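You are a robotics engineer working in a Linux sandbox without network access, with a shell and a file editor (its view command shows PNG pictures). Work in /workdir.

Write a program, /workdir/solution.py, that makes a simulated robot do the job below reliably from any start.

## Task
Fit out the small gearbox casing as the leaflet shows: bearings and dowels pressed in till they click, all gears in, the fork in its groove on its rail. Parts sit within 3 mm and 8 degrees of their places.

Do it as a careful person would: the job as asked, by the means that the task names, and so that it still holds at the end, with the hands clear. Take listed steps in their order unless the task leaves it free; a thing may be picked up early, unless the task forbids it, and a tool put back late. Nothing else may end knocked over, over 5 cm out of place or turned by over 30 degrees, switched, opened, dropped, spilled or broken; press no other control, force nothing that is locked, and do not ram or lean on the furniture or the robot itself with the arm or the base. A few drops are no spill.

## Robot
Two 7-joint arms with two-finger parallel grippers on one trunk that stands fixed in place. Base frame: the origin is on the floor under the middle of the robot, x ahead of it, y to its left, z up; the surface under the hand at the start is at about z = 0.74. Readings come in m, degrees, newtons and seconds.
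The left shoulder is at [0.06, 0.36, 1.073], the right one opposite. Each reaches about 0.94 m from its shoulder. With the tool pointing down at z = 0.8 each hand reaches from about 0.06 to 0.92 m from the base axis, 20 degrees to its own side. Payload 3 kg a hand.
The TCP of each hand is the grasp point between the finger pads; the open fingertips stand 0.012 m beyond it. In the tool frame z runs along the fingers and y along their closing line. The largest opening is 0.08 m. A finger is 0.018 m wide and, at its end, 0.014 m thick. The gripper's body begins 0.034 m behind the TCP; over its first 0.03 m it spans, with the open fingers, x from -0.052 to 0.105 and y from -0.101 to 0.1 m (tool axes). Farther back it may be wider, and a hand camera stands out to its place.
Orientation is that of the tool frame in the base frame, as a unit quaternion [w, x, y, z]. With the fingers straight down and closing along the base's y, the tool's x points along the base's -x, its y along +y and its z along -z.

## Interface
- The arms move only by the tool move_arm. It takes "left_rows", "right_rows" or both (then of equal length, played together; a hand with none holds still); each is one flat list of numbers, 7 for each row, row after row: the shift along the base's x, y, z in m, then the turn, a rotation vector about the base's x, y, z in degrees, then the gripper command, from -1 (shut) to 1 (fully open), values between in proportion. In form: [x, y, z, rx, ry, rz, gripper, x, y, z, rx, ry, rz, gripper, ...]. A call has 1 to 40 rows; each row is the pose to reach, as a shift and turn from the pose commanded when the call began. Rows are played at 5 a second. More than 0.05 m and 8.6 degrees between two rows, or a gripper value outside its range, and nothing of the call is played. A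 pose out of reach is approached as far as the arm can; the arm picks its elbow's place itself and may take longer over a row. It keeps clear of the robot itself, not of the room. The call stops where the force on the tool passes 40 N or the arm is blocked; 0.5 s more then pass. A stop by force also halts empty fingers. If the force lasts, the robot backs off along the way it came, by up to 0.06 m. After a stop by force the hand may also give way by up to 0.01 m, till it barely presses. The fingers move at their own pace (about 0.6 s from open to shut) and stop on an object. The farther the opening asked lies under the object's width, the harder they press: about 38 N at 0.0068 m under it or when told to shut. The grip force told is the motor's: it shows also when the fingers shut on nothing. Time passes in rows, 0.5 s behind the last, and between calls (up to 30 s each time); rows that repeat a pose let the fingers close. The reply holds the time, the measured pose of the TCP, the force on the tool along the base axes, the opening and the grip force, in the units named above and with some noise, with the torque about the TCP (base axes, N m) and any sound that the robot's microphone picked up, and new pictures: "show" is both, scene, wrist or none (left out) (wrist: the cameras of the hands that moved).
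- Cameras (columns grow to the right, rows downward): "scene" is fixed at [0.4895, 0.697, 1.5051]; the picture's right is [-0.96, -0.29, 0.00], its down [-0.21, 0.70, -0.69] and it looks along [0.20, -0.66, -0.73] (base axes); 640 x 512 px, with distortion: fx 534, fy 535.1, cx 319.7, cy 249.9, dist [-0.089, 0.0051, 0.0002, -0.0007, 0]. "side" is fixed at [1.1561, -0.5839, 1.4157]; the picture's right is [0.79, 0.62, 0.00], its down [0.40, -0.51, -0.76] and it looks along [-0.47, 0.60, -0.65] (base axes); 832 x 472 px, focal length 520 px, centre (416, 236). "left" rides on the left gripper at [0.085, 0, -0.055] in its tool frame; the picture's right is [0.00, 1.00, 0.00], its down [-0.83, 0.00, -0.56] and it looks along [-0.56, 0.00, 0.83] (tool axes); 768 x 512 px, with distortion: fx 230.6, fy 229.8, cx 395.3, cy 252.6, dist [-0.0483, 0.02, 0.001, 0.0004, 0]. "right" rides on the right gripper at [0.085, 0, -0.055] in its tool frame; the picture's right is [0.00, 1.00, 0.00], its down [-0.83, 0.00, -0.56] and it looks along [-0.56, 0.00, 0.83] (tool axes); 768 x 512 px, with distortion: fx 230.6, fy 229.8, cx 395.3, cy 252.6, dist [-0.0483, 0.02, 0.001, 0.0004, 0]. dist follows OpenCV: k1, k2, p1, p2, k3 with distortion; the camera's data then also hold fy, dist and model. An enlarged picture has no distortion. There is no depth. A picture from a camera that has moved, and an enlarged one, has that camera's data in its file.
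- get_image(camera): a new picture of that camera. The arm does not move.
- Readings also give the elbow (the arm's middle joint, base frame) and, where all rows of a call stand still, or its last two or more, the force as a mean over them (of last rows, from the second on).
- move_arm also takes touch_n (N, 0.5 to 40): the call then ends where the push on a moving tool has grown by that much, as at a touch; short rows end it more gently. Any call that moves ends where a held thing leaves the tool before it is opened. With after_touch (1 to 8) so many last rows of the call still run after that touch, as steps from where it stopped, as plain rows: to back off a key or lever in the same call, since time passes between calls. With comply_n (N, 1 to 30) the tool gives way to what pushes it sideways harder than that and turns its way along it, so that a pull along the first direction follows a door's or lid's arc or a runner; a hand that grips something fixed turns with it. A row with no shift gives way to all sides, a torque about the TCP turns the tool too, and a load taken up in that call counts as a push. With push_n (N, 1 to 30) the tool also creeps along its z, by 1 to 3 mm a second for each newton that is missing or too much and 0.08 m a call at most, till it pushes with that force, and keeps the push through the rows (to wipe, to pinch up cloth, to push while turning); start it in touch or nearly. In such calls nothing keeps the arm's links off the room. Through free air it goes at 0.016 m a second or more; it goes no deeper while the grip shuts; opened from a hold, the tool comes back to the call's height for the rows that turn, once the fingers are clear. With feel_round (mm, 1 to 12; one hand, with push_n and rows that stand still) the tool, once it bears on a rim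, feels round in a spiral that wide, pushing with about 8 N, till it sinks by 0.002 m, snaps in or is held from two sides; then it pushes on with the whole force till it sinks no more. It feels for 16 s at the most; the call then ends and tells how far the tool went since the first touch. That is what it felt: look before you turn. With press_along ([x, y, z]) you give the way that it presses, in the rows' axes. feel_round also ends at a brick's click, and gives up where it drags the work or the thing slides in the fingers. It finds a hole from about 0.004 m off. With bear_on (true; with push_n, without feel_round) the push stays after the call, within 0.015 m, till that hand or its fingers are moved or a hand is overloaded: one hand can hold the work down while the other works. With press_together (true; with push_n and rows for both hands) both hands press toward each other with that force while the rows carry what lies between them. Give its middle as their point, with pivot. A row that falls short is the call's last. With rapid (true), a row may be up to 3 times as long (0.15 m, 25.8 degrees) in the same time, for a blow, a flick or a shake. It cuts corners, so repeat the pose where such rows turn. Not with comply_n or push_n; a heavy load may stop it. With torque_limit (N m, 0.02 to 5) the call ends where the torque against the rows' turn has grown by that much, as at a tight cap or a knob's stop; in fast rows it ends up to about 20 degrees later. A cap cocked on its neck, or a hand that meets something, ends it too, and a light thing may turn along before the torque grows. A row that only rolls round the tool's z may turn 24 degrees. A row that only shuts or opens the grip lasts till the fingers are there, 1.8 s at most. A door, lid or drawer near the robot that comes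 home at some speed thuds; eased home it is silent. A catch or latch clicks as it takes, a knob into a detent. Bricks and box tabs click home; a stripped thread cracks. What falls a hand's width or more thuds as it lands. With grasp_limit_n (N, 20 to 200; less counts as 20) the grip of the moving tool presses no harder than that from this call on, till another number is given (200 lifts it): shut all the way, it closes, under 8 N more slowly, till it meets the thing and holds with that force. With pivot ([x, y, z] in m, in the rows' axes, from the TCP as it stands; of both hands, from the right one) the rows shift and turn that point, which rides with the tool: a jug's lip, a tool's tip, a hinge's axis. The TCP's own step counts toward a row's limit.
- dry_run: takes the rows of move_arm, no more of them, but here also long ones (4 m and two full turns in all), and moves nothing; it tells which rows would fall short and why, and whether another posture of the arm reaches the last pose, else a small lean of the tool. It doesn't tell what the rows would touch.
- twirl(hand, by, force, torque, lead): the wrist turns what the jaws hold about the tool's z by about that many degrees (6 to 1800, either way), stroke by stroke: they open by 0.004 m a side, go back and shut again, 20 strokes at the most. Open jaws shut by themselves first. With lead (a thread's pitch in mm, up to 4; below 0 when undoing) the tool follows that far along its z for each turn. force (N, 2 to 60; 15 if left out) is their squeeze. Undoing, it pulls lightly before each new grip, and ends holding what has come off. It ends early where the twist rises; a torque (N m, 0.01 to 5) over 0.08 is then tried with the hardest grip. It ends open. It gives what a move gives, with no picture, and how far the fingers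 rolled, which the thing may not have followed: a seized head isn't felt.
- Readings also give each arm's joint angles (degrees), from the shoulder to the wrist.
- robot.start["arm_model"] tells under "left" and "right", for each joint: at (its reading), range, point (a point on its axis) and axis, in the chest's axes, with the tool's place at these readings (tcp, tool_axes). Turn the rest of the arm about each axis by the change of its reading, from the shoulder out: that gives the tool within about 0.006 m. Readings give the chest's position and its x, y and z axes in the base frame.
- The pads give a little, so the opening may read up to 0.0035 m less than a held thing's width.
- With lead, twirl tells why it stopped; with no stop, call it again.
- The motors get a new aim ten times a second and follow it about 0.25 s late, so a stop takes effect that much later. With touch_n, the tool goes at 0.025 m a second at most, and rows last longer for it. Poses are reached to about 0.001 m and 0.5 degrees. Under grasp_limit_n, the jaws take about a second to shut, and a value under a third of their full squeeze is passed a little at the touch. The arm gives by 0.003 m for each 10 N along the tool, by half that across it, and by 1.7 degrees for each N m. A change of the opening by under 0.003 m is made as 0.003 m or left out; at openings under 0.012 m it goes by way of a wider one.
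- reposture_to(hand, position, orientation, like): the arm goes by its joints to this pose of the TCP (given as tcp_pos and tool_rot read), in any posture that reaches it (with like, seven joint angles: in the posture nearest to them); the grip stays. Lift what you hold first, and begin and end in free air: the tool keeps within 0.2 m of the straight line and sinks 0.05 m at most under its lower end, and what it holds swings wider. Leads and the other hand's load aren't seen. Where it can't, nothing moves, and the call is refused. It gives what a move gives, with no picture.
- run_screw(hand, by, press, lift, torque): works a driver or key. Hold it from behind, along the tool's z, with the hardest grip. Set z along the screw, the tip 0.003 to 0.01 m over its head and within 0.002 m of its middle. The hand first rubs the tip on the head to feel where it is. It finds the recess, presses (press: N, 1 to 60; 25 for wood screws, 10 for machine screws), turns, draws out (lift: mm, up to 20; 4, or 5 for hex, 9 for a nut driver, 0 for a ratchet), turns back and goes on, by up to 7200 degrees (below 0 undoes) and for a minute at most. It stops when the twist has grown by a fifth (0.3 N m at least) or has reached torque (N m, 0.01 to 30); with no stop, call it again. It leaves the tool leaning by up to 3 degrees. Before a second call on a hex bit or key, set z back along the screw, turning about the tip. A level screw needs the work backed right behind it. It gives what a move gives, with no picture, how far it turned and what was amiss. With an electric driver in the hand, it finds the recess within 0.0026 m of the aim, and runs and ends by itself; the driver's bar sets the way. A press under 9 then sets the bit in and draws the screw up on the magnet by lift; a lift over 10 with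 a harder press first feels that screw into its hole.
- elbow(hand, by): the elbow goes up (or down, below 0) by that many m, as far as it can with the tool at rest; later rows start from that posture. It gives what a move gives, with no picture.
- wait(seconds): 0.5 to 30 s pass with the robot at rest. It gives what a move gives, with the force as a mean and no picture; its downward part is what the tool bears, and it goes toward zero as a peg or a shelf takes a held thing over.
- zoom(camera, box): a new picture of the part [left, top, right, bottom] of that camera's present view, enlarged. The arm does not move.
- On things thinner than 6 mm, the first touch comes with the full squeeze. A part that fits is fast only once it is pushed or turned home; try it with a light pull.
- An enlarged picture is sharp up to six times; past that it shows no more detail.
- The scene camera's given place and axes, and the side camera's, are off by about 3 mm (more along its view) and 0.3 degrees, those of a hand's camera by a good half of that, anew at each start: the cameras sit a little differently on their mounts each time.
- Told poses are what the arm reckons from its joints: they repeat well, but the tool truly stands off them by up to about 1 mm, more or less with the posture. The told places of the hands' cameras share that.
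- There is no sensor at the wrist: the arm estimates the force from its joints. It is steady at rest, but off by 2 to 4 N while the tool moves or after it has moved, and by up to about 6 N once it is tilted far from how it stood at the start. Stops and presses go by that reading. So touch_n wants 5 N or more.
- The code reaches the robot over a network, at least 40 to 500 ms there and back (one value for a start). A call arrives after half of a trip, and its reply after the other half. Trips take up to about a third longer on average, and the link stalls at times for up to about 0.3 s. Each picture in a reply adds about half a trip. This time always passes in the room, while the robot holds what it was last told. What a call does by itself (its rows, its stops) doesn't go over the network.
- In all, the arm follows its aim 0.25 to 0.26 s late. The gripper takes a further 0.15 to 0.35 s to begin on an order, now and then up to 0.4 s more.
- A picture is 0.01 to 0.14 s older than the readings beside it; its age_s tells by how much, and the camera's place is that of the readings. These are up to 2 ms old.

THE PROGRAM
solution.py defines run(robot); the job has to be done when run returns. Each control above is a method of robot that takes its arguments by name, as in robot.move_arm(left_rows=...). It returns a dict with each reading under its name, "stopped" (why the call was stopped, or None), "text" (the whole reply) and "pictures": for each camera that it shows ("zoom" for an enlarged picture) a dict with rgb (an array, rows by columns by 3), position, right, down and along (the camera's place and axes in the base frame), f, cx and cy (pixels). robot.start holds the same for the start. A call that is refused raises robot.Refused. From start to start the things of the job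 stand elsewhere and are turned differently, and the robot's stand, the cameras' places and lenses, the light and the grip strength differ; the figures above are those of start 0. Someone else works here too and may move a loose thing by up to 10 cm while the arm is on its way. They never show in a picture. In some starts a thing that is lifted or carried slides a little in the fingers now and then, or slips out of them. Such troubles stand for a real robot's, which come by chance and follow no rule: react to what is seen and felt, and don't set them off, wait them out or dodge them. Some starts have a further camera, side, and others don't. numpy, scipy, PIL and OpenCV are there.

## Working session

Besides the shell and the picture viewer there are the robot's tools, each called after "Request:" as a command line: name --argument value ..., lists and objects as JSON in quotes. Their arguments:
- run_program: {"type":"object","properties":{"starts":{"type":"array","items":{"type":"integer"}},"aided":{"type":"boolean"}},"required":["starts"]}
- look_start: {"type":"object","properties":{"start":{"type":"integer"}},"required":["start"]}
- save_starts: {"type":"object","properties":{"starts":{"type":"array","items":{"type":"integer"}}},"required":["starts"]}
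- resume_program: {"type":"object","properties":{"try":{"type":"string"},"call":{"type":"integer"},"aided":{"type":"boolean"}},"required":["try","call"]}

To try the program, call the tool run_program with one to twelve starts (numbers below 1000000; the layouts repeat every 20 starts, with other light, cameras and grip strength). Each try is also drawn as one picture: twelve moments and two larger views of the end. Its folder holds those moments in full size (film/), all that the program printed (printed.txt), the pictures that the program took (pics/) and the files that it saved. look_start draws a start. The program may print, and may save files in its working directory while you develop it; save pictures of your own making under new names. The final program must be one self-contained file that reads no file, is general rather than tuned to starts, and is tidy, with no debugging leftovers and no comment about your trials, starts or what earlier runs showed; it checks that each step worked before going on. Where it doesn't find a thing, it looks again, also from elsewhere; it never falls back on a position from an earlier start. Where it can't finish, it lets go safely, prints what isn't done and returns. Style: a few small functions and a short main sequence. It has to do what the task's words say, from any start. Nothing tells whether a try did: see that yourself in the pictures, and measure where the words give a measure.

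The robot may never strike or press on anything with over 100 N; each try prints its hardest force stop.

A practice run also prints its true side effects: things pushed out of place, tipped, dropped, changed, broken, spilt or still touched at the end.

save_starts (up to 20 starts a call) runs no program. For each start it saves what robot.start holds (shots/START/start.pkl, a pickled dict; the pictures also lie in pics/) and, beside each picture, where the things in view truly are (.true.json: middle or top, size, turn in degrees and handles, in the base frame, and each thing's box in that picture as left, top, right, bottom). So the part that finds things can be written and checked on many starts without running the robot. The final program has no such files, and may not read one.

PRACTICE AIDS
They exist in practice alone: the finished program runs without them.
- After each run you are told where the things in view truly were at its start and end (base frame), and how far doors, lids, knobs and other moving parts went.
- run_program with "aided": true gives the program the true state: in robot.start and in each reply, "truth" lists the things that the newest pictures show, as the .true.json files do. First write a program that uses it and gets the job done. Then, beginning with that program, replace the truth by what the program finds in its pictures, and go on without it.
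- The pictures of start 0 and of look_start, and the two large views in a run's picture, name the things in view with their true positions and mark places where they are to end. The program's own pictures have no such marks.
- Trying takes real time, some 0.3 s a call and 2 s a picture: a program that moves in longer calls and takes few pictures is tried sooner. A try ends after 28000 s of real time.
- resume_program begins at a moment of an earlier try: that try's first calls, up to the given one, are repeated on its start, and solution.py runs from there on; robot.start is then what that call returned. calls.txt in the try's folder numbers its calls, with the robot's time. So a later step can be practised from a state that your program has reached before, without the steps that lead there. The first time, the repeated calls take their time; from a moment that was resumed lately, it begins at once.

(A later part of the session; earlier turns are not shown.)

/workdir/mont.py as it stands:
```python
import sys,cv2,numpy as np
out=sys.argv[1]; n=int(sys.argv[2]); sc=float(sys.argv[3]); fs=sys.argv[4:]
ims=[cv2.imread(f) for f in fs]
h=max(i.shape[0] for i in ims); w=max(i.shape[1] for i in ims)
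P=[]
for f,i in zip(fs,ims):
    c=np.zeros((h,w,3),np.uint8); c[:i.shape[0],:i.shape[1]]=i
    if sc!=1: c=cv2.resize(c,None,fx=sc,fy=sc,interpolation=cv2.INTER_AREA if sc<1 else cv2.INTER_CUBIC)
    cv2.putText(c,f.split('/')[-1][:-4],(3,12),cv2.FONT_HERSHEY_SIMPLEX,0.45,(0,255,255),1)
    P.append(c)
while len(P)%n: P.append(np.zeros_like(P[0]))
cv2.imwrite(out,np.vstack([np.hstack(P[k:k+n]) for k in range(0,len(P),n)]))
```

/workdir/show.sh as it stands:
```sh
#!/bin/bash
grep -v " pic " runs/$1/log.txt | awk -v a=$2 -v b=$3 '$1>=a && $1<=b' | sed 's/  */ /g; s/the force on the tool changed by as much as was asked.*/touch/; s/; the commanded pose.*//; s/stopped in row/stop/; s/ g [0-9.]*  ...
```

```bash
cd /workdir && t=$(grep -m1 "===== far dowel" runs/031_start187/log.txt | awk '{print $1}'); ./show.sh 031_start187 $t 1600 210 | grep -v "refit\|seen $" | head -120
```

```text
 487 check 1.13 (0.38 0.00 0.08) 0.43
 487 check est (675.5 -182.0 816.4) tilt 0.43 low 13.04 est-true (0.50 0.00 -0.57) true tilt 0.00
 487 ===== far dowel
 490 seen dowel 1.19 (-45.2 -250.8 16.2) t91; dowel 1.03 (-38.1 -352.2 5.2) t98
 490 plan 4.1 r pick(y152 t22) place(y120 t60) -> far dowel contact 10.0
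 497 close wide 0.88
 497 close dowel 0.82 (0.31 -0.45 -0.53) 86.20
 497 part est (637.8 -446.3 744.5) tilt 90.00 low 0.24 est-true (-0.25 0.69 -0.54) true tilt 90.00
 497 plan 3.1 r pick(y152 t20) place(y165 t70) -> near boss contact 9.5
 502 mv r 6 touch_n at (644.8 -450.0 754.4) err (0.08 -0.45 0.02) 0.00 F (0.10 -1.30 0.60) w 16.20 
 511 hold 0.96 shift (0.53 -0.02 0.00) rot (0.01 0.35 -0.01) w 8.60
 511 hand est (618.9 -198.6 850.2) tilt 0.53 low 88.75 est-true (-1.10 0.44 1.19) true tilt 176.00
 516 mv r 8 touch_n at (610.4 -195.6 823.2) err (0.23 0.66 0.33) 0.00 F (-1.30 0.40 2.10) w 8.60 
 516 hold 0.98 shift (0.08 -0.04 0.21) rot (-0.00 0.20 -0.00) w 8.60
 516 hand est (619.9 -197.4 817.1) tilt 0.19 low 55.18 est-true (-1.13 0.55 2.07) true tilt 177.00
 519 over est (619.5 -197.9 809.3) tilt 0.00 low 47.25
 521 mv r 5 touch_n at (610.7 -194.9 813.8) err (0.23 0.64 5.3) 0.00 F (-1.00 -1.30 2.70) w 8.60 stop 5 (right hand): touch
 522 mv r 4 touch_n at (610.2 -195.3 810.6) err (-0.27 0.24 2.09) 0.00 F (-3.70 -1.20 8.9) w 8.60 
 525 mv r 10 push_n,press_along at (610.2 -195.3 810.6) err (0.00 0.00 -0.10) 0.00 F (-3.50 -0.90 9.5) w 8.60 
 525 depth (-0.27 0.24 2.09)
 529 mv r 4 at (610.1 -195.5 850.4) err (-0.10 -0.20 -2.20) 0.00 F (-1.90 -0.60 2.40) w 15.70 
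 529 check 0.58 (-0.55 0.17 -0.58) 0.51
 529 check est (618.9 -197.7 799.7) tilt 0.51 low 37.63 est-true (-1.05 2.26 -3.29) true tilt 169.00
 529 ===== far dowel
 537 seen dowel 1.30 (-54.9 -107.0 59.9) t6; dowel 0.69 (-46.7 34.9 30.3) t10
 537 plan 0.9 r pick(y-8 t9) place(y-15 t10) -> far dowel contact 11.0
 541 close dowel 1.00 (0.53 0.82 2.28) 9.68
 541 part est (620.0 -199.7 803.1) tilt 10.23 low 40.34 est-true (-0.04 0.26 0.09) true tilt 169.00
 541 plan 1.1 r pick(y60 t10) place(y60 t0) -> far dowel contact 9.5
 547 mv r 6 touch_n at (620.0 -201.0 815.4) err (-0.20 -0.23 -0.75) 0.00 F (1.50 -1.30 1.20) w 16.20 
 552 hold 1.20 shift (0.07 -0.04 0.72) rot (-0.02 0.50 0.00) w 8.90
 552 hand est (736.7 -7.8 852.0) tilt 0.55 low 89.86 est-true (-0.34 0.17 -0.04) true tilt 179.00
 557 mv r 8 touch_n at (738.0 -7.8 827.9) err (0.63 -0.05 -0.31) 0.00 F (-1.10 0.20 0.70) w 8.90 
 557 hold 1.24 shift (-0.12 -0.03 0.11) rot (-0.02 0.13 0.00) w 8.90
 557 hand est (737.7 -8.8 816.2) tilt 0.52 low 54.17 est-true (-0.27 0.21 0.22) true tilt 179.00
 559 over est (737.5 -8.5 808.9) tilt 0.00 low 47.25
 561 mv r 6 touch_n at (737.7 -7.7 815.1) err (-0.18 0.07 3.28) 0.00 F (-2.10 -0.90 7.1) w 8.90 
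 563 mv r 10 push_n,press_along at (737.7 -7.7 815.1) err (0.00 0.10 -0.50) 0.00 F (-1.60 -0.80 6.3) w 8.90 
 563 depth (-0.18 0.07 3.28)
 567 mv r 4 at (737.7 -7.3 854.8) err (0.00 0.40 -2.30) 0.00 F (1.20 -0.30 -0.30) w 15.90 
 567 check 1.06 (-0.03 0.52 2.56) 0.58
 567 check est (737.4 -8.0 802.4) tilt 0.58 low 40.76 est-true (0.45 0.01 -0.57) true tilt 179.00
 571 mv r 5 touch_n at (737.9 -8.6 825.6) err (0.40 -0.10 1.22) 0.00 F (-0.40 -1.50 4.20) w 0.00 
 573 mv r 6 push_n,press_along at (738.0 -8.4 820.0) err (0.10 0.20 -5.6) 0.00 F (-3.70 -2.70 12.2) w 0.00 heard: snap
 573 press 0.42 True
 574 mv r 2 at (737.3 -8.9 846.1) err (-0.20 -0.40 -6.8) 0.00 F (0.00 0.80 -0.10) w 0.00 
 575 ===== near dowel
 579 seen dowel 1.01 (-46.2 -251.2 19.8) t60
 579 plan 1.9 r pick(y-77 t5) place(y-75 t55) -> near dowel contact 8.0
 584 close wide 0.71
 584 close dowel 1.01 (1.11 1.00 -2.38) 89.33
 584 part est (630.7 -345.4 756.2) tilt 90.00 low -0.22 est-true (0.74 0.57 -0.76) true tilt 90.00
 584 plan 5.2 r pick(y93 t40) place(y75 t50) -> near dowel contact 5.0
 592 close dowel 1.04 (-0.42 0.30 0.64) 90.93
 592 part est (630.5 -345.0 756.7) tilt 90.00 low 0.26 est-true (0.52 0.96 -0.28) true tilt 90.00
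 592 plan 4.7 r pick(y93 t40) place(y90 t50) -> near dowel contact 6.0
 596 mv r 6 touch_n at (630.2 -338.0 767.5) err (0.19 -0.32 0.01) 0.00 F (-0.70 -0.10 7.1) w 16.20 
 602 hold 1.09 shift (-0.12 0.03 0.27) rot (0.00 0.19 -0.00) w 8.60
 602 hand est (620.3 -198.9 850.9) tilt 0.60 low 89.25 est-true (0.28 0.10 -0.07) true tilt 1.00
 607 mv r 8 touch_n at (619.4 -209.3 822.6) err (-0.35 0.08 0.05) 0.00 F (2.00 -0.50 -4.50) w 8.60 
 607 hold 1.10 shift (-0.07 0.01 -0.01) rot (0.01 0.10 -0.00) w 8.60
 607 hand est (618.8 -198.8 816.0) tilt 0.17 low 54.37 est-true (-0.20 0.20 0.04) true tilt 0.00
 610 over est (625.1 -203.7 809.0) tilt 0.00 low 47.25
 611 mv r 4 touch_n at (625.1 -214.0 813.5) err (-0.04 0.28 3.27) 0.00 F (-0.30 -0.60 5.6) w 8.60 
 614 mv r 10 push_n,press_along at (625.1 -214.0 813.5) err (0.60 0.00 -0.10) 0.00 F (-0.50 -0.30 5.8) w 8.60 
 614 depth (-0.04 0.28 3.27)
 617 mv r 4 at (624.7 -214.5 853.2) err (-0.40 -0.50 -2.30) 0.00 F (2.10 0.10 -4.10) w 15.70 
 617 check 0.71 (0.48 0.09 0.20) 0.44
 617 check est (625.6 -203.6 800.2) tilt 0.44 low 38.41 est-true (-0.44 0.41 -6.8) true tilt 0.00
 623 mv r 5 touch_n at (626.0 -203.2 830.1) err (0.92 0.45 5.5) 0.00 F (-3.40 -1.90 12.4) w 0.00 
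 625 mv r 6 push_n,press_along at (626.0 -203.2 830.1) err (-0.10 0.20 -0.10) 0.00 F (-4.40 -2.40 17.9) w 0.00 
 627 mv r 10 push_n,press_along at (627.5 -203.3 830.4) err (1.50 -0.10 0.30) 0.00 F (-5.6 -4.90 28.8) w 0.00 
 630 mv r 10 push_n,press_along at (628.5 -203.6 830.2) err (1.00 -0.30 -0.20) 0.00 F (-3.80 -4.30 29.9) w 0.00 
 630 press 10.38 False
 631 mv r 2 at (621.2 -203.8 838.0) err (-3.88 -0.15 -15.1) 0.00 F (0.80 -1.20 0.30) w 0.00 
 633 !! the near dowel does not sit in its seat
 636 ===== near dowel
 639 seen dowel 0.81 (-54.3 -110.8 60.7) t11
 639 plan none
 643 close wide 0.34
 643 close dowel 0.37 (-1.44 2.07 -2.15) 26.63
 643 !! the dowel is no longer where it was seen
 645 ===== near dowel
 651 seen dowel 0.87 (-42.7 -113.3 22.3) t10
 657 seen dowel 0.66 (-17.2 -72.8 31.2) t30
 660 seen dowel 0.70 (-61.8 -87.0 20.8) t46; dowel 0.69 (-16.2 -71.9 30.7) t34; dowel 0.68 (-48.3 -2.69 29.4) t72
 738 seen dowel 0.93 (55.3 87.4 59.4) t86
 749 seen dowel 0.94 (63.9 90.8 79.1) t5
 749 plan 1.1 r pick(y174 t5) place(y165 t0) -> near dowel contact 14.5
 754 close wide 0.44
 754 close dowel 0.49 (1.16 -0.04 -2.86) 4.52
 754 !! the dowel is no longer where it was seen
 756 ===== near dowel
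 771 untwisted right (-17.6 -39.7 -0.70 162.6 -0.90 57.0 -17.7)
 794 seen dowel 0.70 (-41.5 -63.4 25.2) t81
 804 seen dowel 0.65 (-61.6 -96.7 68.3) t37
 836 seen dowel 0.77 (-37.6 -120.0 22.6) t31
 864 seen dowel 0.68 (21.1 262.3 44.6) t8
 904 seen dowel 0.74 (68.9 116.4 18.1) t85
 912 seen dowel 0.71 (-67.1 120.4 20.5) t10
 947 seen dowel 0.74 (-23.7 -48.4 29.1) t61
 962 seen dowel 0.69 (-61.8 -116.5 23.8) t30
 999 seen dowel 0.70 (-37.3 -119.9 22.6) t33
 1006 seen dowel 0.72 (-67.7 -117.2 24.1) t26
 1012 seen dowel 0.70 (-39.4 5.3 26.2) t91
 1016 seen dowel 0.70 (21.1 261.9 44.7) t10
 1059 seen dowel 0.93 (55.1 87.2 59.7) t86; dowel 0.68 (163.1 -133.7 47.6) t39
 1064 seen dowel 0.77 (85.5 92.6 16.4) t85
 1064 !! no dowel was found
 1068 ===== near dowel
 1079 seen dowel 0.67 (-61.7 -87.1 21.2) t47; dowel 0.68 (-48.8 -2.44 29.4) t73
 1096 untwisted right (-17.6 -39.9 -0.90 162.7 -0.60 57.0 -17.9)
 1105 seen dowel 0.70 (-42.4 -112.8 21.2) t8
 1138 seen dowel 0.76 (-39.4 8.1 23.3) t97; dowel 0.70 (-23.7 -48.3 29.1) t60
 1148 seen dowel 0.70 (-16.8 -71.4 29.2) t30
 1179 seen dowel 0.70 (-37.4 -119.5 22.4) t33
 1188 seen dowel 0.73 (-71.0 -119.9 23.0) t29
 1208 untwisted right (-17.5 -39.7 -0.90 162.5 -0.80 57.3 -17.7)
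 1251 seen dowel 0.91 (55.1 87.1 59.5) t86
 1299 seen dowel 0.69 (-40.7 8.3 22.6) t100
```

```bash
cd /workdir && export OMP_NUM_THREADS=1; grep -v " pic " runs/031_start187/log.txt | awk '($1>=598 && $1<=618) || $1>=1300' | cut -c1-170 | grep -v "seen $"; F=$(grep " pic " runs/031_start187/log.txt | awk '($1>=602&&$1<=660) {print "runs/031_start187/"$3".jpg"}'|head -9) && python mont.py m1.png 3 0.8 $F
```

```text
  602 hold 1.09 shift (-0.12 0.03 0.27) rot (0.00 0.19 -0.00) w 8.60
  602    hand est (620.3 -198.9 850.9) tilt 0.60 low 89.25 est-true (0.28 0.10 -0.07) true tilt 1.00
  602 refit wide 0.30 0.31
  602 refit (-0.14 -0.14 0.03) 0.04 0.07 0.30
  607    mv r 8 touch_n at (619.4 -209.3 822.6) err (-0.35 0.08 0.05) 0.00 F (2.00 -0.50 -4.50) w 8.60 g 30.70 q [-44,47,51,121,31,32,-121] 
  607 hold 1.10 shift (-0.07 0.01 -0.01) rot (0.01 0.10 -0.00) w 8.60
  607    hand est (618.8 -198.8 816.0) tilt 0.17 low 54.37 est-true (-0.20 0.20 0.04) true tilt 0.00
  607 refit wide 0.20 0.26
  607 refit (5.7 -5.1 0.13) 0.11 0.16 0.26
  610    over est (625.1 -203.7 809.0) tilt 0.00 low 47.25
  611    mv r 4 touch_n at (625.1 -214.0 813.5) err (-0.04 0.28 3.27) 0.00 F (-0.30 -0.60 5.6) w 8.60 g 30.90 q [-43,49,49,119,30,32,-121] 
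  614    mv r 10 push_n,press_along at (625.1 -214.0 813.5) err (0.60 0.00 -0.10) 0.00 F (-0.50 -0.30 5.8) w 8.60 g 30.70 q [-43,49,49,119,30,32,-121] 
  614 depth (-0.04 0.28 3.27)
  617    mv r 4  at (624.7 -214.5 853.2) err (-0.40 -0.50 -2.30) 0.00 F (2.10 0.10 -4.10) w 15.70 g 0.10 q [-46,44,52,121,31,35,-119] 
  617 check 0.71 (0.48 0.09 0.20) 0.44
  617    check est (625.6 -203.6 800.2) tilt 0.44 low 38.41 est-true (-0.44 0.41 -6.8) true tilt 0.00
 1365 !! no dowel was found
 1368 ===== near dowel
 1372 seen dowel 0.85 (-42.4 -113.4 21.5) t10
 1377 seen dowel 0.84 (-41.8 -113.7 20.4) t10
 1377 plan none
 1387 close wide 0.57
 1387 close dowel 0.52 (-4.87 2.57 3.69) 34.69
 1387 !! the dowel is no longer where it was seen
 1390 ===== near dowel
 1394 seen dowel 0.70 (-61.8 -87.0 20.8) t44; dowel 0.67 (-48.0 -2.40 28.7) t72
 1402 seen dowel 0.71 (-40.4 -109.3 21.3) t14; dowel 0.67 (-61.7 -19.0 59.5) t87
 1409 seen dowel 0.80 (-65.8 -100.4 63.7) t3; dowel 0.69 (-50.0 -10.7 30.8) t40
 1415 seen dowel 0.71 (-60.8 -93.4 64.3) t6
 1415 plan 4.0 r pick(y41 t19) place(y165 t20) -> near dowel contact 7.0
 1422 close wide 0.29
 1422 close dowel 0.88 (-2.35 -6.5 -2.83) 23.04
 1422    part est (617.3 -199.3 800.8) tilt 22.82 low 37.96 est-true (-18.7 11.7 43.8) true tilt 90.00
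 1422 plan 4.3 r pick(y34 t13) place(y165 t10) -> near dowel contact 13.5
 1424 close wide 0.37
 1424 close dowel 0.74 (-1.15 1.23 -2.15) 44.55
 1424    part est (615.9 -198.2 798.9) tilt 43.98 low 36.52 est-true (-20.1 12.8 41.9) true tilt 90.00
 1424 plan 4.9 r pick(y60 t24) place(y165 t20) -> near dowel contact 9.5
 1430    mv r 6 touch_n at (613.5 -202.4 810.3) err (-0.25 -0.44 0.66) 0.00 F (0.40 -0.60 1.00) w 15.70 g 0.10 q [-16,32,31,130,24,7,-75] 
 1431 !! the fingers missed the dowel
 1434 ===== near dowel
 1440 seen dowel 0.79 (20.3 262.4 43.3) t11
 1476    mv r 6  at (761.4 -308.8 946.3) err (1.62 0.46 -0.40) 0.00 F (0.90 0.60 2.00) w 79.90 g 0.00 q [-12,36,20,88,-13,59,12] 
 1484 seen dowel 0.93 (55.2 87.3 59.7) t86; dowel 0.66 (-28.7 -71.9 31.1) t53
 1491 seen dowel 0.81 (54.7 90.4 67.0) t4
 1491 plan 1.9 r pick(y-18 t14) place(y-15 t10) -> near dowel contact 7.5
 1495 close wide 0.41
 1495 close dowel 0.83 (0.93 1.65 -8.2) 0.73
 1495    part est (738.0 -7.7 796.8) tilt 0.00 low 35.01 est-true (-0.01 0.35 -0.20) true tilt 179.00
 1495 plan 3.9 r pick(y-45 t0) place(y165 t0) -> near dowel contact 10.5
 1498 close dowel 0.96 (0.42 -0.54 0.31) 2.65
 1498    part est (738.2 -7.8 796.8) tilt 0.00 low 34.99 est-true (0.15 0.24 -0.22) true tilt 179.00
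 1498 plan 3.8 r pick(y-45 t0) place(y165 t0) -> near dowel contact 10.5
 1502    mv r 6 touch_n at (738.2 -7.8 808.1) err (-0.66 0.37 -0.18) 0.00 F (-0.30 -0.20 2.50) w 15.90 g 0.10 q [19,60,13,66,-13,56,78] 
 1508    mv r 18  at (690.7 -89.9 901.1) err (-0.04 0.14 -0.09) 0.00 F (0.40 -0.70 0.80) w 8.90 g 31.00 q [-2,39,30,93,-23,54,-6] heard: pop
 1514 hold 1.09 shift (0.03 -0.00 0.48) rot (0.01 0.01 -0.00) w 8.90
 1514    hand est (624.4 -204.2 851.0) tilt 0.34 low 89.16 est-true (0.37 -0.15 -0.03) true tilt 179.00
 1514 refit wide 0.19 0.47
 1514 refit (-5.5 5.4 0.04) 0.33 0.14 0.47
 1519    mv r 8 touch_n at (619.6 -198.2 827.0) err (0.62 0.27 0.59) 0.00 F (0.10 -0.80 1.60) w 8.90 g 30.90 q [-32,41,48,117,-45,43,-120] 
 1519 hold 1.22 shift (-0.03 -0.00 -0.03) rot (0.02 -0.11 0.00) w 8.90
 1519    hand est (620.3 -198.0 816.5) tilt 0.39 low 54.65 est-true (1.32 -0.04 0.51) true tilt 180.00
 1519 refit (0.21 0.22 -0.27) 0.24 0.14 0.48
 1522    over est (619.8 -198.0 808.8) tilt 0.00 low 47.25
 1524    mv r 5 touch_n at (619.8 -198.0 826.1) err (0.35 0.14 -0.26) 0.00 F (-0.20 -0.80 0.30) w 8.90 g 31.30 q [-31,41,48,117,-46,42,-119] 
 1524 depth (0.00 0.00 0.00)
 1527 check 0.38 (-0.02 0.12 -0.08) 0.26
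 1527    check est (619.8 -197.9 799.7) tilt 0.26 low 38.15 est-true (0.81 4.10 -4.27) true tilt 161.00
 1527 ===== near dowel
 1535 seen dowel 0.69 (-55.9 -111.5 60.2) t6
 1535 plan 4.0 r pick(y77 t6) place(y60 t0) -> near dowel contact 3.0
 1540 close wide 0.80
 1540 close dowel 1.08 (-0.59 3.82 5.1) 20.84
 1540    part est (619.4 -202.0 805.0) tilt 19.59 low 42.36 est-true (0.42 0.05 0.96) true tilt 161.00
 1540 plan 3.1 r pick(y102 t5) place(y150 t20) -> near dowel contact 4.5
 1546    mv r 6 touch_n at (619.3 -204.3 821.9) err (-0.27 0.12 0.37) 0.00 F (-0.30 -0.30 3.70) w 16.50 g 0.00 q [-22,34,36,122,-40,31,-58] 
 1550 hold 0.93 shift (-0.45 0.13 -0.48) rot (0.07 0.03 -0.04) w 8.10
 1550    hand est (620.5 -198.7 850.4) tilt 0.23 low 88.85 est-true (0.46 0.27 0.42) true tilt 178.00
 1550 refit (-0.08 -0.06 0.12) 0.32 0.07 0.51
 1556    mv r 8 touch_n at (616.5 -196.1 833.2) err (-0.05 0.01 -0.06) 0.00 F (-1.70 0.60 2.80) w 8.10 g 31.30 q [-18,31,34,124,-67,32,-81] 
 1556 hold 0.93 shift (-0.01 0.09 0.02) rot (0.05 -0.05 -0.00) w 8.10
 1556    hand est (619.8 -198.2 816.1) tilt 0.28 low 54.44 est-true (0.75 0.76 1.14) true tilt 178.00
 1556 refit (-0.04 -0.09 -0.07) 0.31 0.11 0.54
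 1560    over est (619.7 -198.2 808.9) tilt 0.00 low 47.25
 1562    mv r 6 touch_n at (616.9 -196.1 820.5) err (0.44 0.12 2.92) 0.00 F (0.80 -0.20 9.1) w 8.10 g 31.30 q [-17,32,33,123,-70,31,-78] 
 1564    mv r 10 push_n,press_along at (616.9 -196.1 820.5) err (0.00 0.10 -0.90) 0.00 F (0.40 -0.60 10.1) w 8.10 g 30.80 q [-17,32,33,123,-70,31,-78] 
 1564 depth (0.44 0.12 2.92)
 1568    mv r 4  at (615.8 -195.8 858.2) err (-1.10 0.30 -4.30) 0.00 F (-1.00 1.00 2.00) w 15.10 g 0.20 q [-20,27,36,125,-63,32,-84] 
 1568 check 1.15 (-0.19 0.43 1.49) 0.77
 1568    check est (619.5 -197.7 801.4) tilt 0.77 low 39.68 est-true (0.52 0.26 -0.65) true tilt 179.00
 1573    mv r 5 touch_n at (619.7 -198.2 824.4) err (0.17 -0.09 0.56) 0.00 F (-1.00 0.90 3.90) w 0.00 g 23.50 q [-31,41,47,117,-46,42,-134] 
 1575    mv r 6 push_n,press_along at (620.4 -198.1 820.0) err (0.67 0.11 -4.44) 0.00 F (-0.70 -2.80 14.6) w 0.00 g 23.60 q [-30,41,47,117,-46,42,-134] heard: snap
 1575 press 0.36 True
 1576    mv r 2  at (619.0 -198.5 847.6) err (-0.73 -0.29 -5.3) 0.00 F (-0.60 1.20 1.90) w 0.00 g 23.50 q [-33,38,50,118,-43,44,-136] 
```

View /workdir/m1.png

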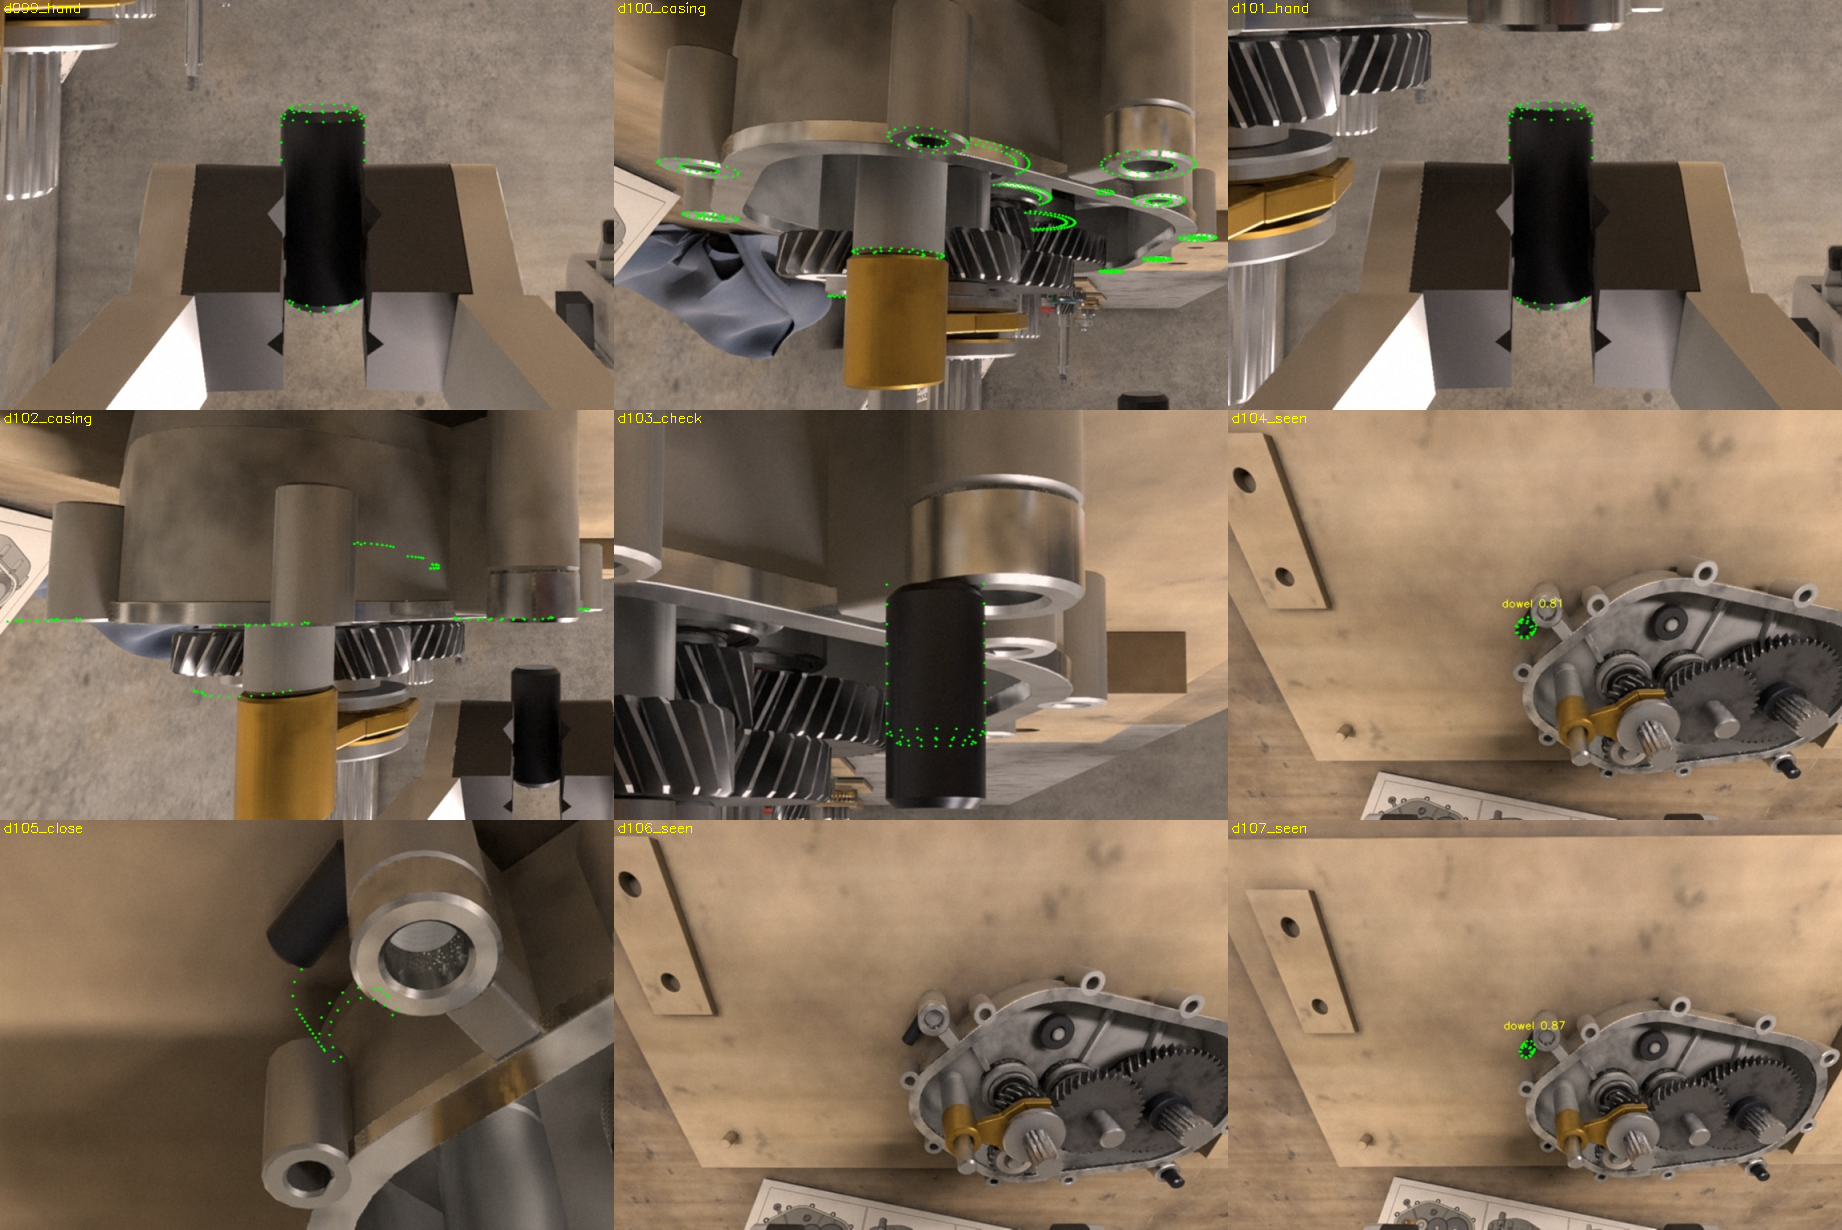

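```bash
cd /workdir && export OMP_NUM_THREADS=1; t=$(grep -m1 "===== selector fork" runs/031_start200/log.txt | awk '{print $1}'); ./show.sh 031_start200 $t $((t+130)) 200 | head -30; F=$(grep " pic " runs/031_start200/log.txt | awk -v t=$t '($1>t+20) {print "runs/031_start200/"$3".jpg"}'|head -3); t=$(grep -m1 "===== final drive" runs/031_start208/log.txt | awk '{print $1}'); u=$(grep -m1 "===== layshaft" runs/031_start208/log.txt | awk '{print $1}'); ./show.sh 031_start208 $t $u 260 | grep -v refit | sed 's/; *\(dowel\|selector\|reverse\|drive\|layshaft\)[^;]*//g' | cut -c1-190; python mont.py m1.png 3 0.8 $F; grep -h -A2 "close selector fork" runs/02[2-9]*/log.txt runs/03*/log.txt | grep -o "true tilt.*" | sort | uniq -c | sort -k4 -n | tr '\n' ' '
```

```text
 380 check 1.15 (-0.18 0.09 -0.85) 0.34
 380 check est (726.2 -40.9 812.5) tilt 0.34 low 0.62 est-true (1.24 0.10 0.48) true tilt 0.00
 380 ===== selector fork
 389 seen selector fork 1.11 (-10.8 -359.9 15.2) t17; dowel 1.14 (52.4 -382.0 3.34) t91
 389 plan 1.3 r pick(y162 t5) place(y-75 t20) -> selector fork contact 15.5
 396 close wide 0.85
 396 close selector fork 0.84 (0.42 0.28 0.88) 18.15
 396 part est (717.3 -356.2 749.7) tilt 17.61 low -2.03 est-true (0.31 -0.20 -1.27) true tilt 18.00
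 396 plan 0.8 r pick(y162 t5) place(y-75 t20) -> selector fork contact 15.5
 401 mv r 6 touch_n at (704.0 -347.7 766.3) err (0.24 -0.13 1.03) 0.00 F (0.80 1.00 1.00) w 27.30 
 409 mv r 18 at (716.3 -211.2 880.7) err (-7.8 -79.2 -7.7) 79.82 F (0.10 -0.90 -1.10) w 0.00 stop 7 (right hand): the held thing left the tool
 409 !! again: the hand was stopped on its way
 409 !! the hand was stopped on its way
 412 ===== selector fork
 414 seen dowel 1.17 (-94.4 -353.2 4.77) t89; dowel 1.01 (52.9 -382.1 3.65) t90
 419 seen 
 427 seen dowel 1.29 (-94.3 -352.0 4.91) t88; dowel 0.91 (52.1 -380.1 4.51) t91
 438 seen dowel 1.04 (53.2 -381.2 3.43) t91; dowel 1.13 (-93.1 -352.6 4.86) t87
 442 seen 
 451 seen selector rail 1.23 (-95.6 159.7 100.0) t0
 468 seen selector rail 1.21 (-96.0 158.7 99.8) t0
 476 seen 
 480 seen 
 490 seen dowel 1.12 (52.5 -382.1 3.38) t88
 494 seen dowel 1.11 (53.1 -382.2 3.20) t91
 498 seen 
 507 seen 
 334 check 0.89 (-0.16 -0.09 0.21) 0.50
 334 check est (582.6 -17.1 773.3) tilt 0.50 low 8.91 est-true (0.55 -0.14 0.30) true tilt 0.00
 334 ===== final drive wheel
 342 seen final drive wheel 1.03 (-151.1 259.8 47.5) t1
 342 plan 0.4 l pick(y-0 t1) place(y-0 t0) -> final drive wheel contact 16.0
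 348 close wide 0.79
 348 close final drive wheel 0.80 (-0.16 0.26 0.56) 0.44
 348 part est (474.8 265.5 786.8) tilt 0.00 low -0.78 est-true (-1.16 -0.51 -0.19) true tilt 0.00
 348 plan 0.3 l pick(y-0 t0) place(y-0 t0) -> final drive wheel contact 16.0
 353 mv l 6 touch_n at (474.6 266.5 816.9) err (-0.22 0.98 -0.37) 0.00 F (-1.70 0.00 1.10) w 23.80 
 358 mv l 18 at (569.0 134.1 925.2) err (-56.7 77.3 34.5) 0.00 F (-0.90 0.50 0.50) w 0.00 stop 11 (left hand): the held thing left the tool
 358 !! again: the hand was stopped on its way
 358 !! the hand was stopped on its way
 361 ===== final drive wheel
 363 seen drive shaft 1.09 (23.4 260.5 86.5) t1; final drive wheel 0.95 (-13.9 -43.1 49.2) t135; final drive wheel 0.94 (-95.2 41.0 40.4) t132; final drive wheel 0.74 (-6.7 70.6 53.8) t37; f
 395 seen final drive wheel 1.03 (-95.2 40.6 40.2) t132; final drive wheel 0.82 (-16.3 57.4 55.1) t37; final drive wheel 0.71 (-20.6 0.02 49.7) t33
 395 plan none
 398 close wide 0.84
 398 close final drive wheel 0.84 (-0.01 0.31 -0.22) 131.32
 398 part est (530.1 45.9 781.1) tilt 131.43 low -2.07 est-true (-0.88 -0.09 -0.94) true tilt 131.00
 398 turn over
 405 mv l 6 touch_n at (508.8 41.5 800.3) err (0.46 0.33 -0.10) 0.00 F (-1.60 0.00 -1.00) w 24.50 
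 406 lay 600.00 (610.2 -208.2 781.5 -26.9 -23.9 -48.4) 8.00 (0.00 0.00 0.50)
 416 mv l 10 touch_n at (609.9 -208.8 789.2) err (-0.32 -0.61 7.7) 0.00 F (0.20 -0.40 -3.20) w 16.20 stop 10 (left hand): touch
 418 mv l 5 touch_n at (609.6 -208.3 788.8) err (-0.62 -0.11 7.3) 0.00 F (-1.50 -0.30 -3.40) w 16.20 stop 5 (left hand): touch
 423 ===== final drive wheel
 432 seen selector fork 1.10 (31.8 -353.5 15.8) t17; final drive wheel 0.83 (13.5 -233.0 44.8) t89
 432 plan 3.3 r pick(y139 t24) place(y180 t65) -> final drive wheel contact 13.0
 447 close final drive wheel 0.94 (-1.50 0.78 3.85) 90.06
 447 part est (636.0 -226.6 789.3) tilt 90.00 low -2.06 est-true (0.04 0.37 -0.67) true tilt 90.00
 447 plan 2.9 r pick(y140 t25) place(y180 t65) -> final drive wheel contact 13.0
 452 mv r 6 touch_n at (658.7 -246.8 790.2) err (-0.64 -0.48 0.82) 0.00 F (-1.80 0.30 -1.00) w 24.50 
 455 mv r 18 at (659.6 -247.1 902.1) err (31.0 -282.2 0.47) 89.93 F (-2.80 -0.10 -2.90) w 0.00 stop 5 (right hand): the held thing left the tool
 455 !! again: the hand was stopped on its way
 455 !! the hand was stopped on its way
 458 ===== final drive wheel
 469 seen final drive wheel 0.91 (-3.08 -36.9 52.2) t34; final drive wheel 0.80 (-15.2 10.4 56.5) t15; final drive wheel 0.73 (-3.23 66.4 54.4) t37
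 469 plan 1.0 l pick(y48 t7) place(y60 t30) -> final drive wheel contact 17.5
 502 close wide 0.28
 502 close final drive wheel 0.32 (0.98 -6.5 -4.21) 45.09
 502 !! the final drive wheel is no longer where it was seen
 505 ===== final drive wheel
 509 untwisted left (-17.5 -40.0 -0.90 162.8 -0.70 57.0 -18.0)
 516 seen final drive wheel 0.89 (-9.0 -3.90 54.5) t10; final drive wheel 0.88 (-8.3 -47.3 56.1) t7; final drive wheel 0.72 (-16.7 44.1 56.4) t27
 516 plan 1.1 l pick(y-44 t4) place(y-120 t10) -> final drive wheel contact 16.0
 550 close wide 0.32
 550 close final drive wheel 0.38 (-2.25 6.1 -2.73) 5.71
 550 !! the final drive wheel is no longer where it was seen
 553 ===== final drive wheel
 555 seen final drive wheel 0.93 (-9.6 -0.75 53.7) t10; final drive wheel 0.80 (0.29 -47.3 47.2) t142; final drive wheel 0.73 (-11.1 58.8 54.0) t38
 555 plan 1.3 l pick(y-52 t3) place(y-30 t10) -> final drive wheel contact 16.0
 588 close wide 0.35
 588 close final drive wheel 0.45 (0.45 6.1 -3.21) 7.74
 588 !! the final drive wheel is no longer where it was seen
 591 ===== final drive wheel
 594 seen reverse gear 0.94 (48.6 -175.5 24.6) t2; final drive wheel 0.83 (-12.3 -12.6 57.7) t9; final drive wheel 0.82 (-7.7 44.7 52.9) t35; final drive wheel 0.75 (1.13 -52.0 44.7) t147
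 594 plan none
 623 close wide 0.43
 623 close final drive wheel 0.51 (-4.85 0.72 -3.92) 155.90
 623 !! the final drive wheel is no longer where it was seen
 625 ===== final drive wheel
 627 seen final drive wheel 0.77 (-10.0 -1.90 54.1) t12; final drive wheel 0.73 (-11.6 56.1 52.7) t36; final drive wheel 0.70 (-0.73 -48.0 46.2) t145
 627 plan 1.9 l pick(y11 t9) place(y30 t20) -> final drive wheel contact 11.5
 630 close wide 0.48
 630 close final drive wheel 0.61 (-0.80 0.65 -4.61) 21.35
 630 part est (616.2 3.65 788.0) tilt 21.56 low -8.08 est-true (-23.8 230.7 1.00) true tilt 0.00
 630 plan 2.7 l pick(y-22 t6) place(y30 t20) -> final drive wheel contact 10.0
 634 close wide 0.50
 634 close final drive wheel 0.68 (1.23 0.83 -2.66) 30.90
 634 part est (618.3 3.94 784.4) tilt 30.98 low -10.29 est-true (-21.7 230.9 -2.60) true tilt 0.00
 634 plan none
 634 !! there is no room to take the final drive wheel
 637 ===== final drive wheel
 644 seen final drive wheel 0.99 (14.5 -232.3 48.0) t1
 669 untwisted right (-17.7 -40.0 -0.80 162.9 -0.40 56.9 -17.8)
 674 seen final drive wheel 1.01 (15.1 -232.6 47.9) t1
 674 plan 0.8 r pick(y-0 t1) place(y45 t0) -> final drive wheel contact 15.5
 679 close wide 0.81
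 679 close final drive wheel 0.81 (0.48 0.25 -0.49) 0.75
 679 part est (639.8 -227.5 786.7) tilt 0.00 low -0.86 est-true (-0.19 -0.48 -0.27) true tilt 0.00
 679 plan 0.8 r pick(y-0 t0) place(y45 t0) -> final drive wheel contact 15.5
 684 mv r 6 touch_n at (639.8 -227.5 817.2) err (0.38 0.56 -0.08) 0.00 F (-0.80 0.50 1.30) w 23.80 
 690 hold 0.82 shift (0.16 0.01 -0.32) rot (0.01 0.56 -0.00) w 17.30
 690 hand est (626.6 56.4 860.1) tilt 0.39 low 64.47 est-true (0.64 -0.59 -0.89) true tilt 0.00
 697 mv r 8 touch_n at (625.6 56.4 856.1) err (-0.06 0.51 0.42) 0.00 F (-0.20 0.10 -4.40) w 17.30 
 697 hold 0.86 shift (0.12 -0.00 -0.10) rot (-0.02 0.16 0.00) w 17.30
 697 hand est (625.7 57.1 825.5) tilt 0.57 low 30.09 est-true (0.74 0.13 -1.54) true tilt 0.00
 701 over est (625.8 56.8 818.3) tilt 0.00 low 23.00
 704 mv r 12 touch_n at (625.5 56.6 828.3) err (0.05 -0.76 -0.14) 0.00 F (-0.80 0.80 -4.70) w 17.30 
 704 depth (0.00 0.00 0.00)
 707 check 0.92 (0.31 -0.49 -1.37) 0.54
 707 check est (626.0 56.3 795.5) tilt 0.54 low 0.06 est-true (0.05 -0.69 -1.51) true tilt 0.00
 707 ===== layshaft
     39 true tilt 1.00       4 true tilt 5.00      50 true tilt 18.00       5 true tilt 34.00 
```

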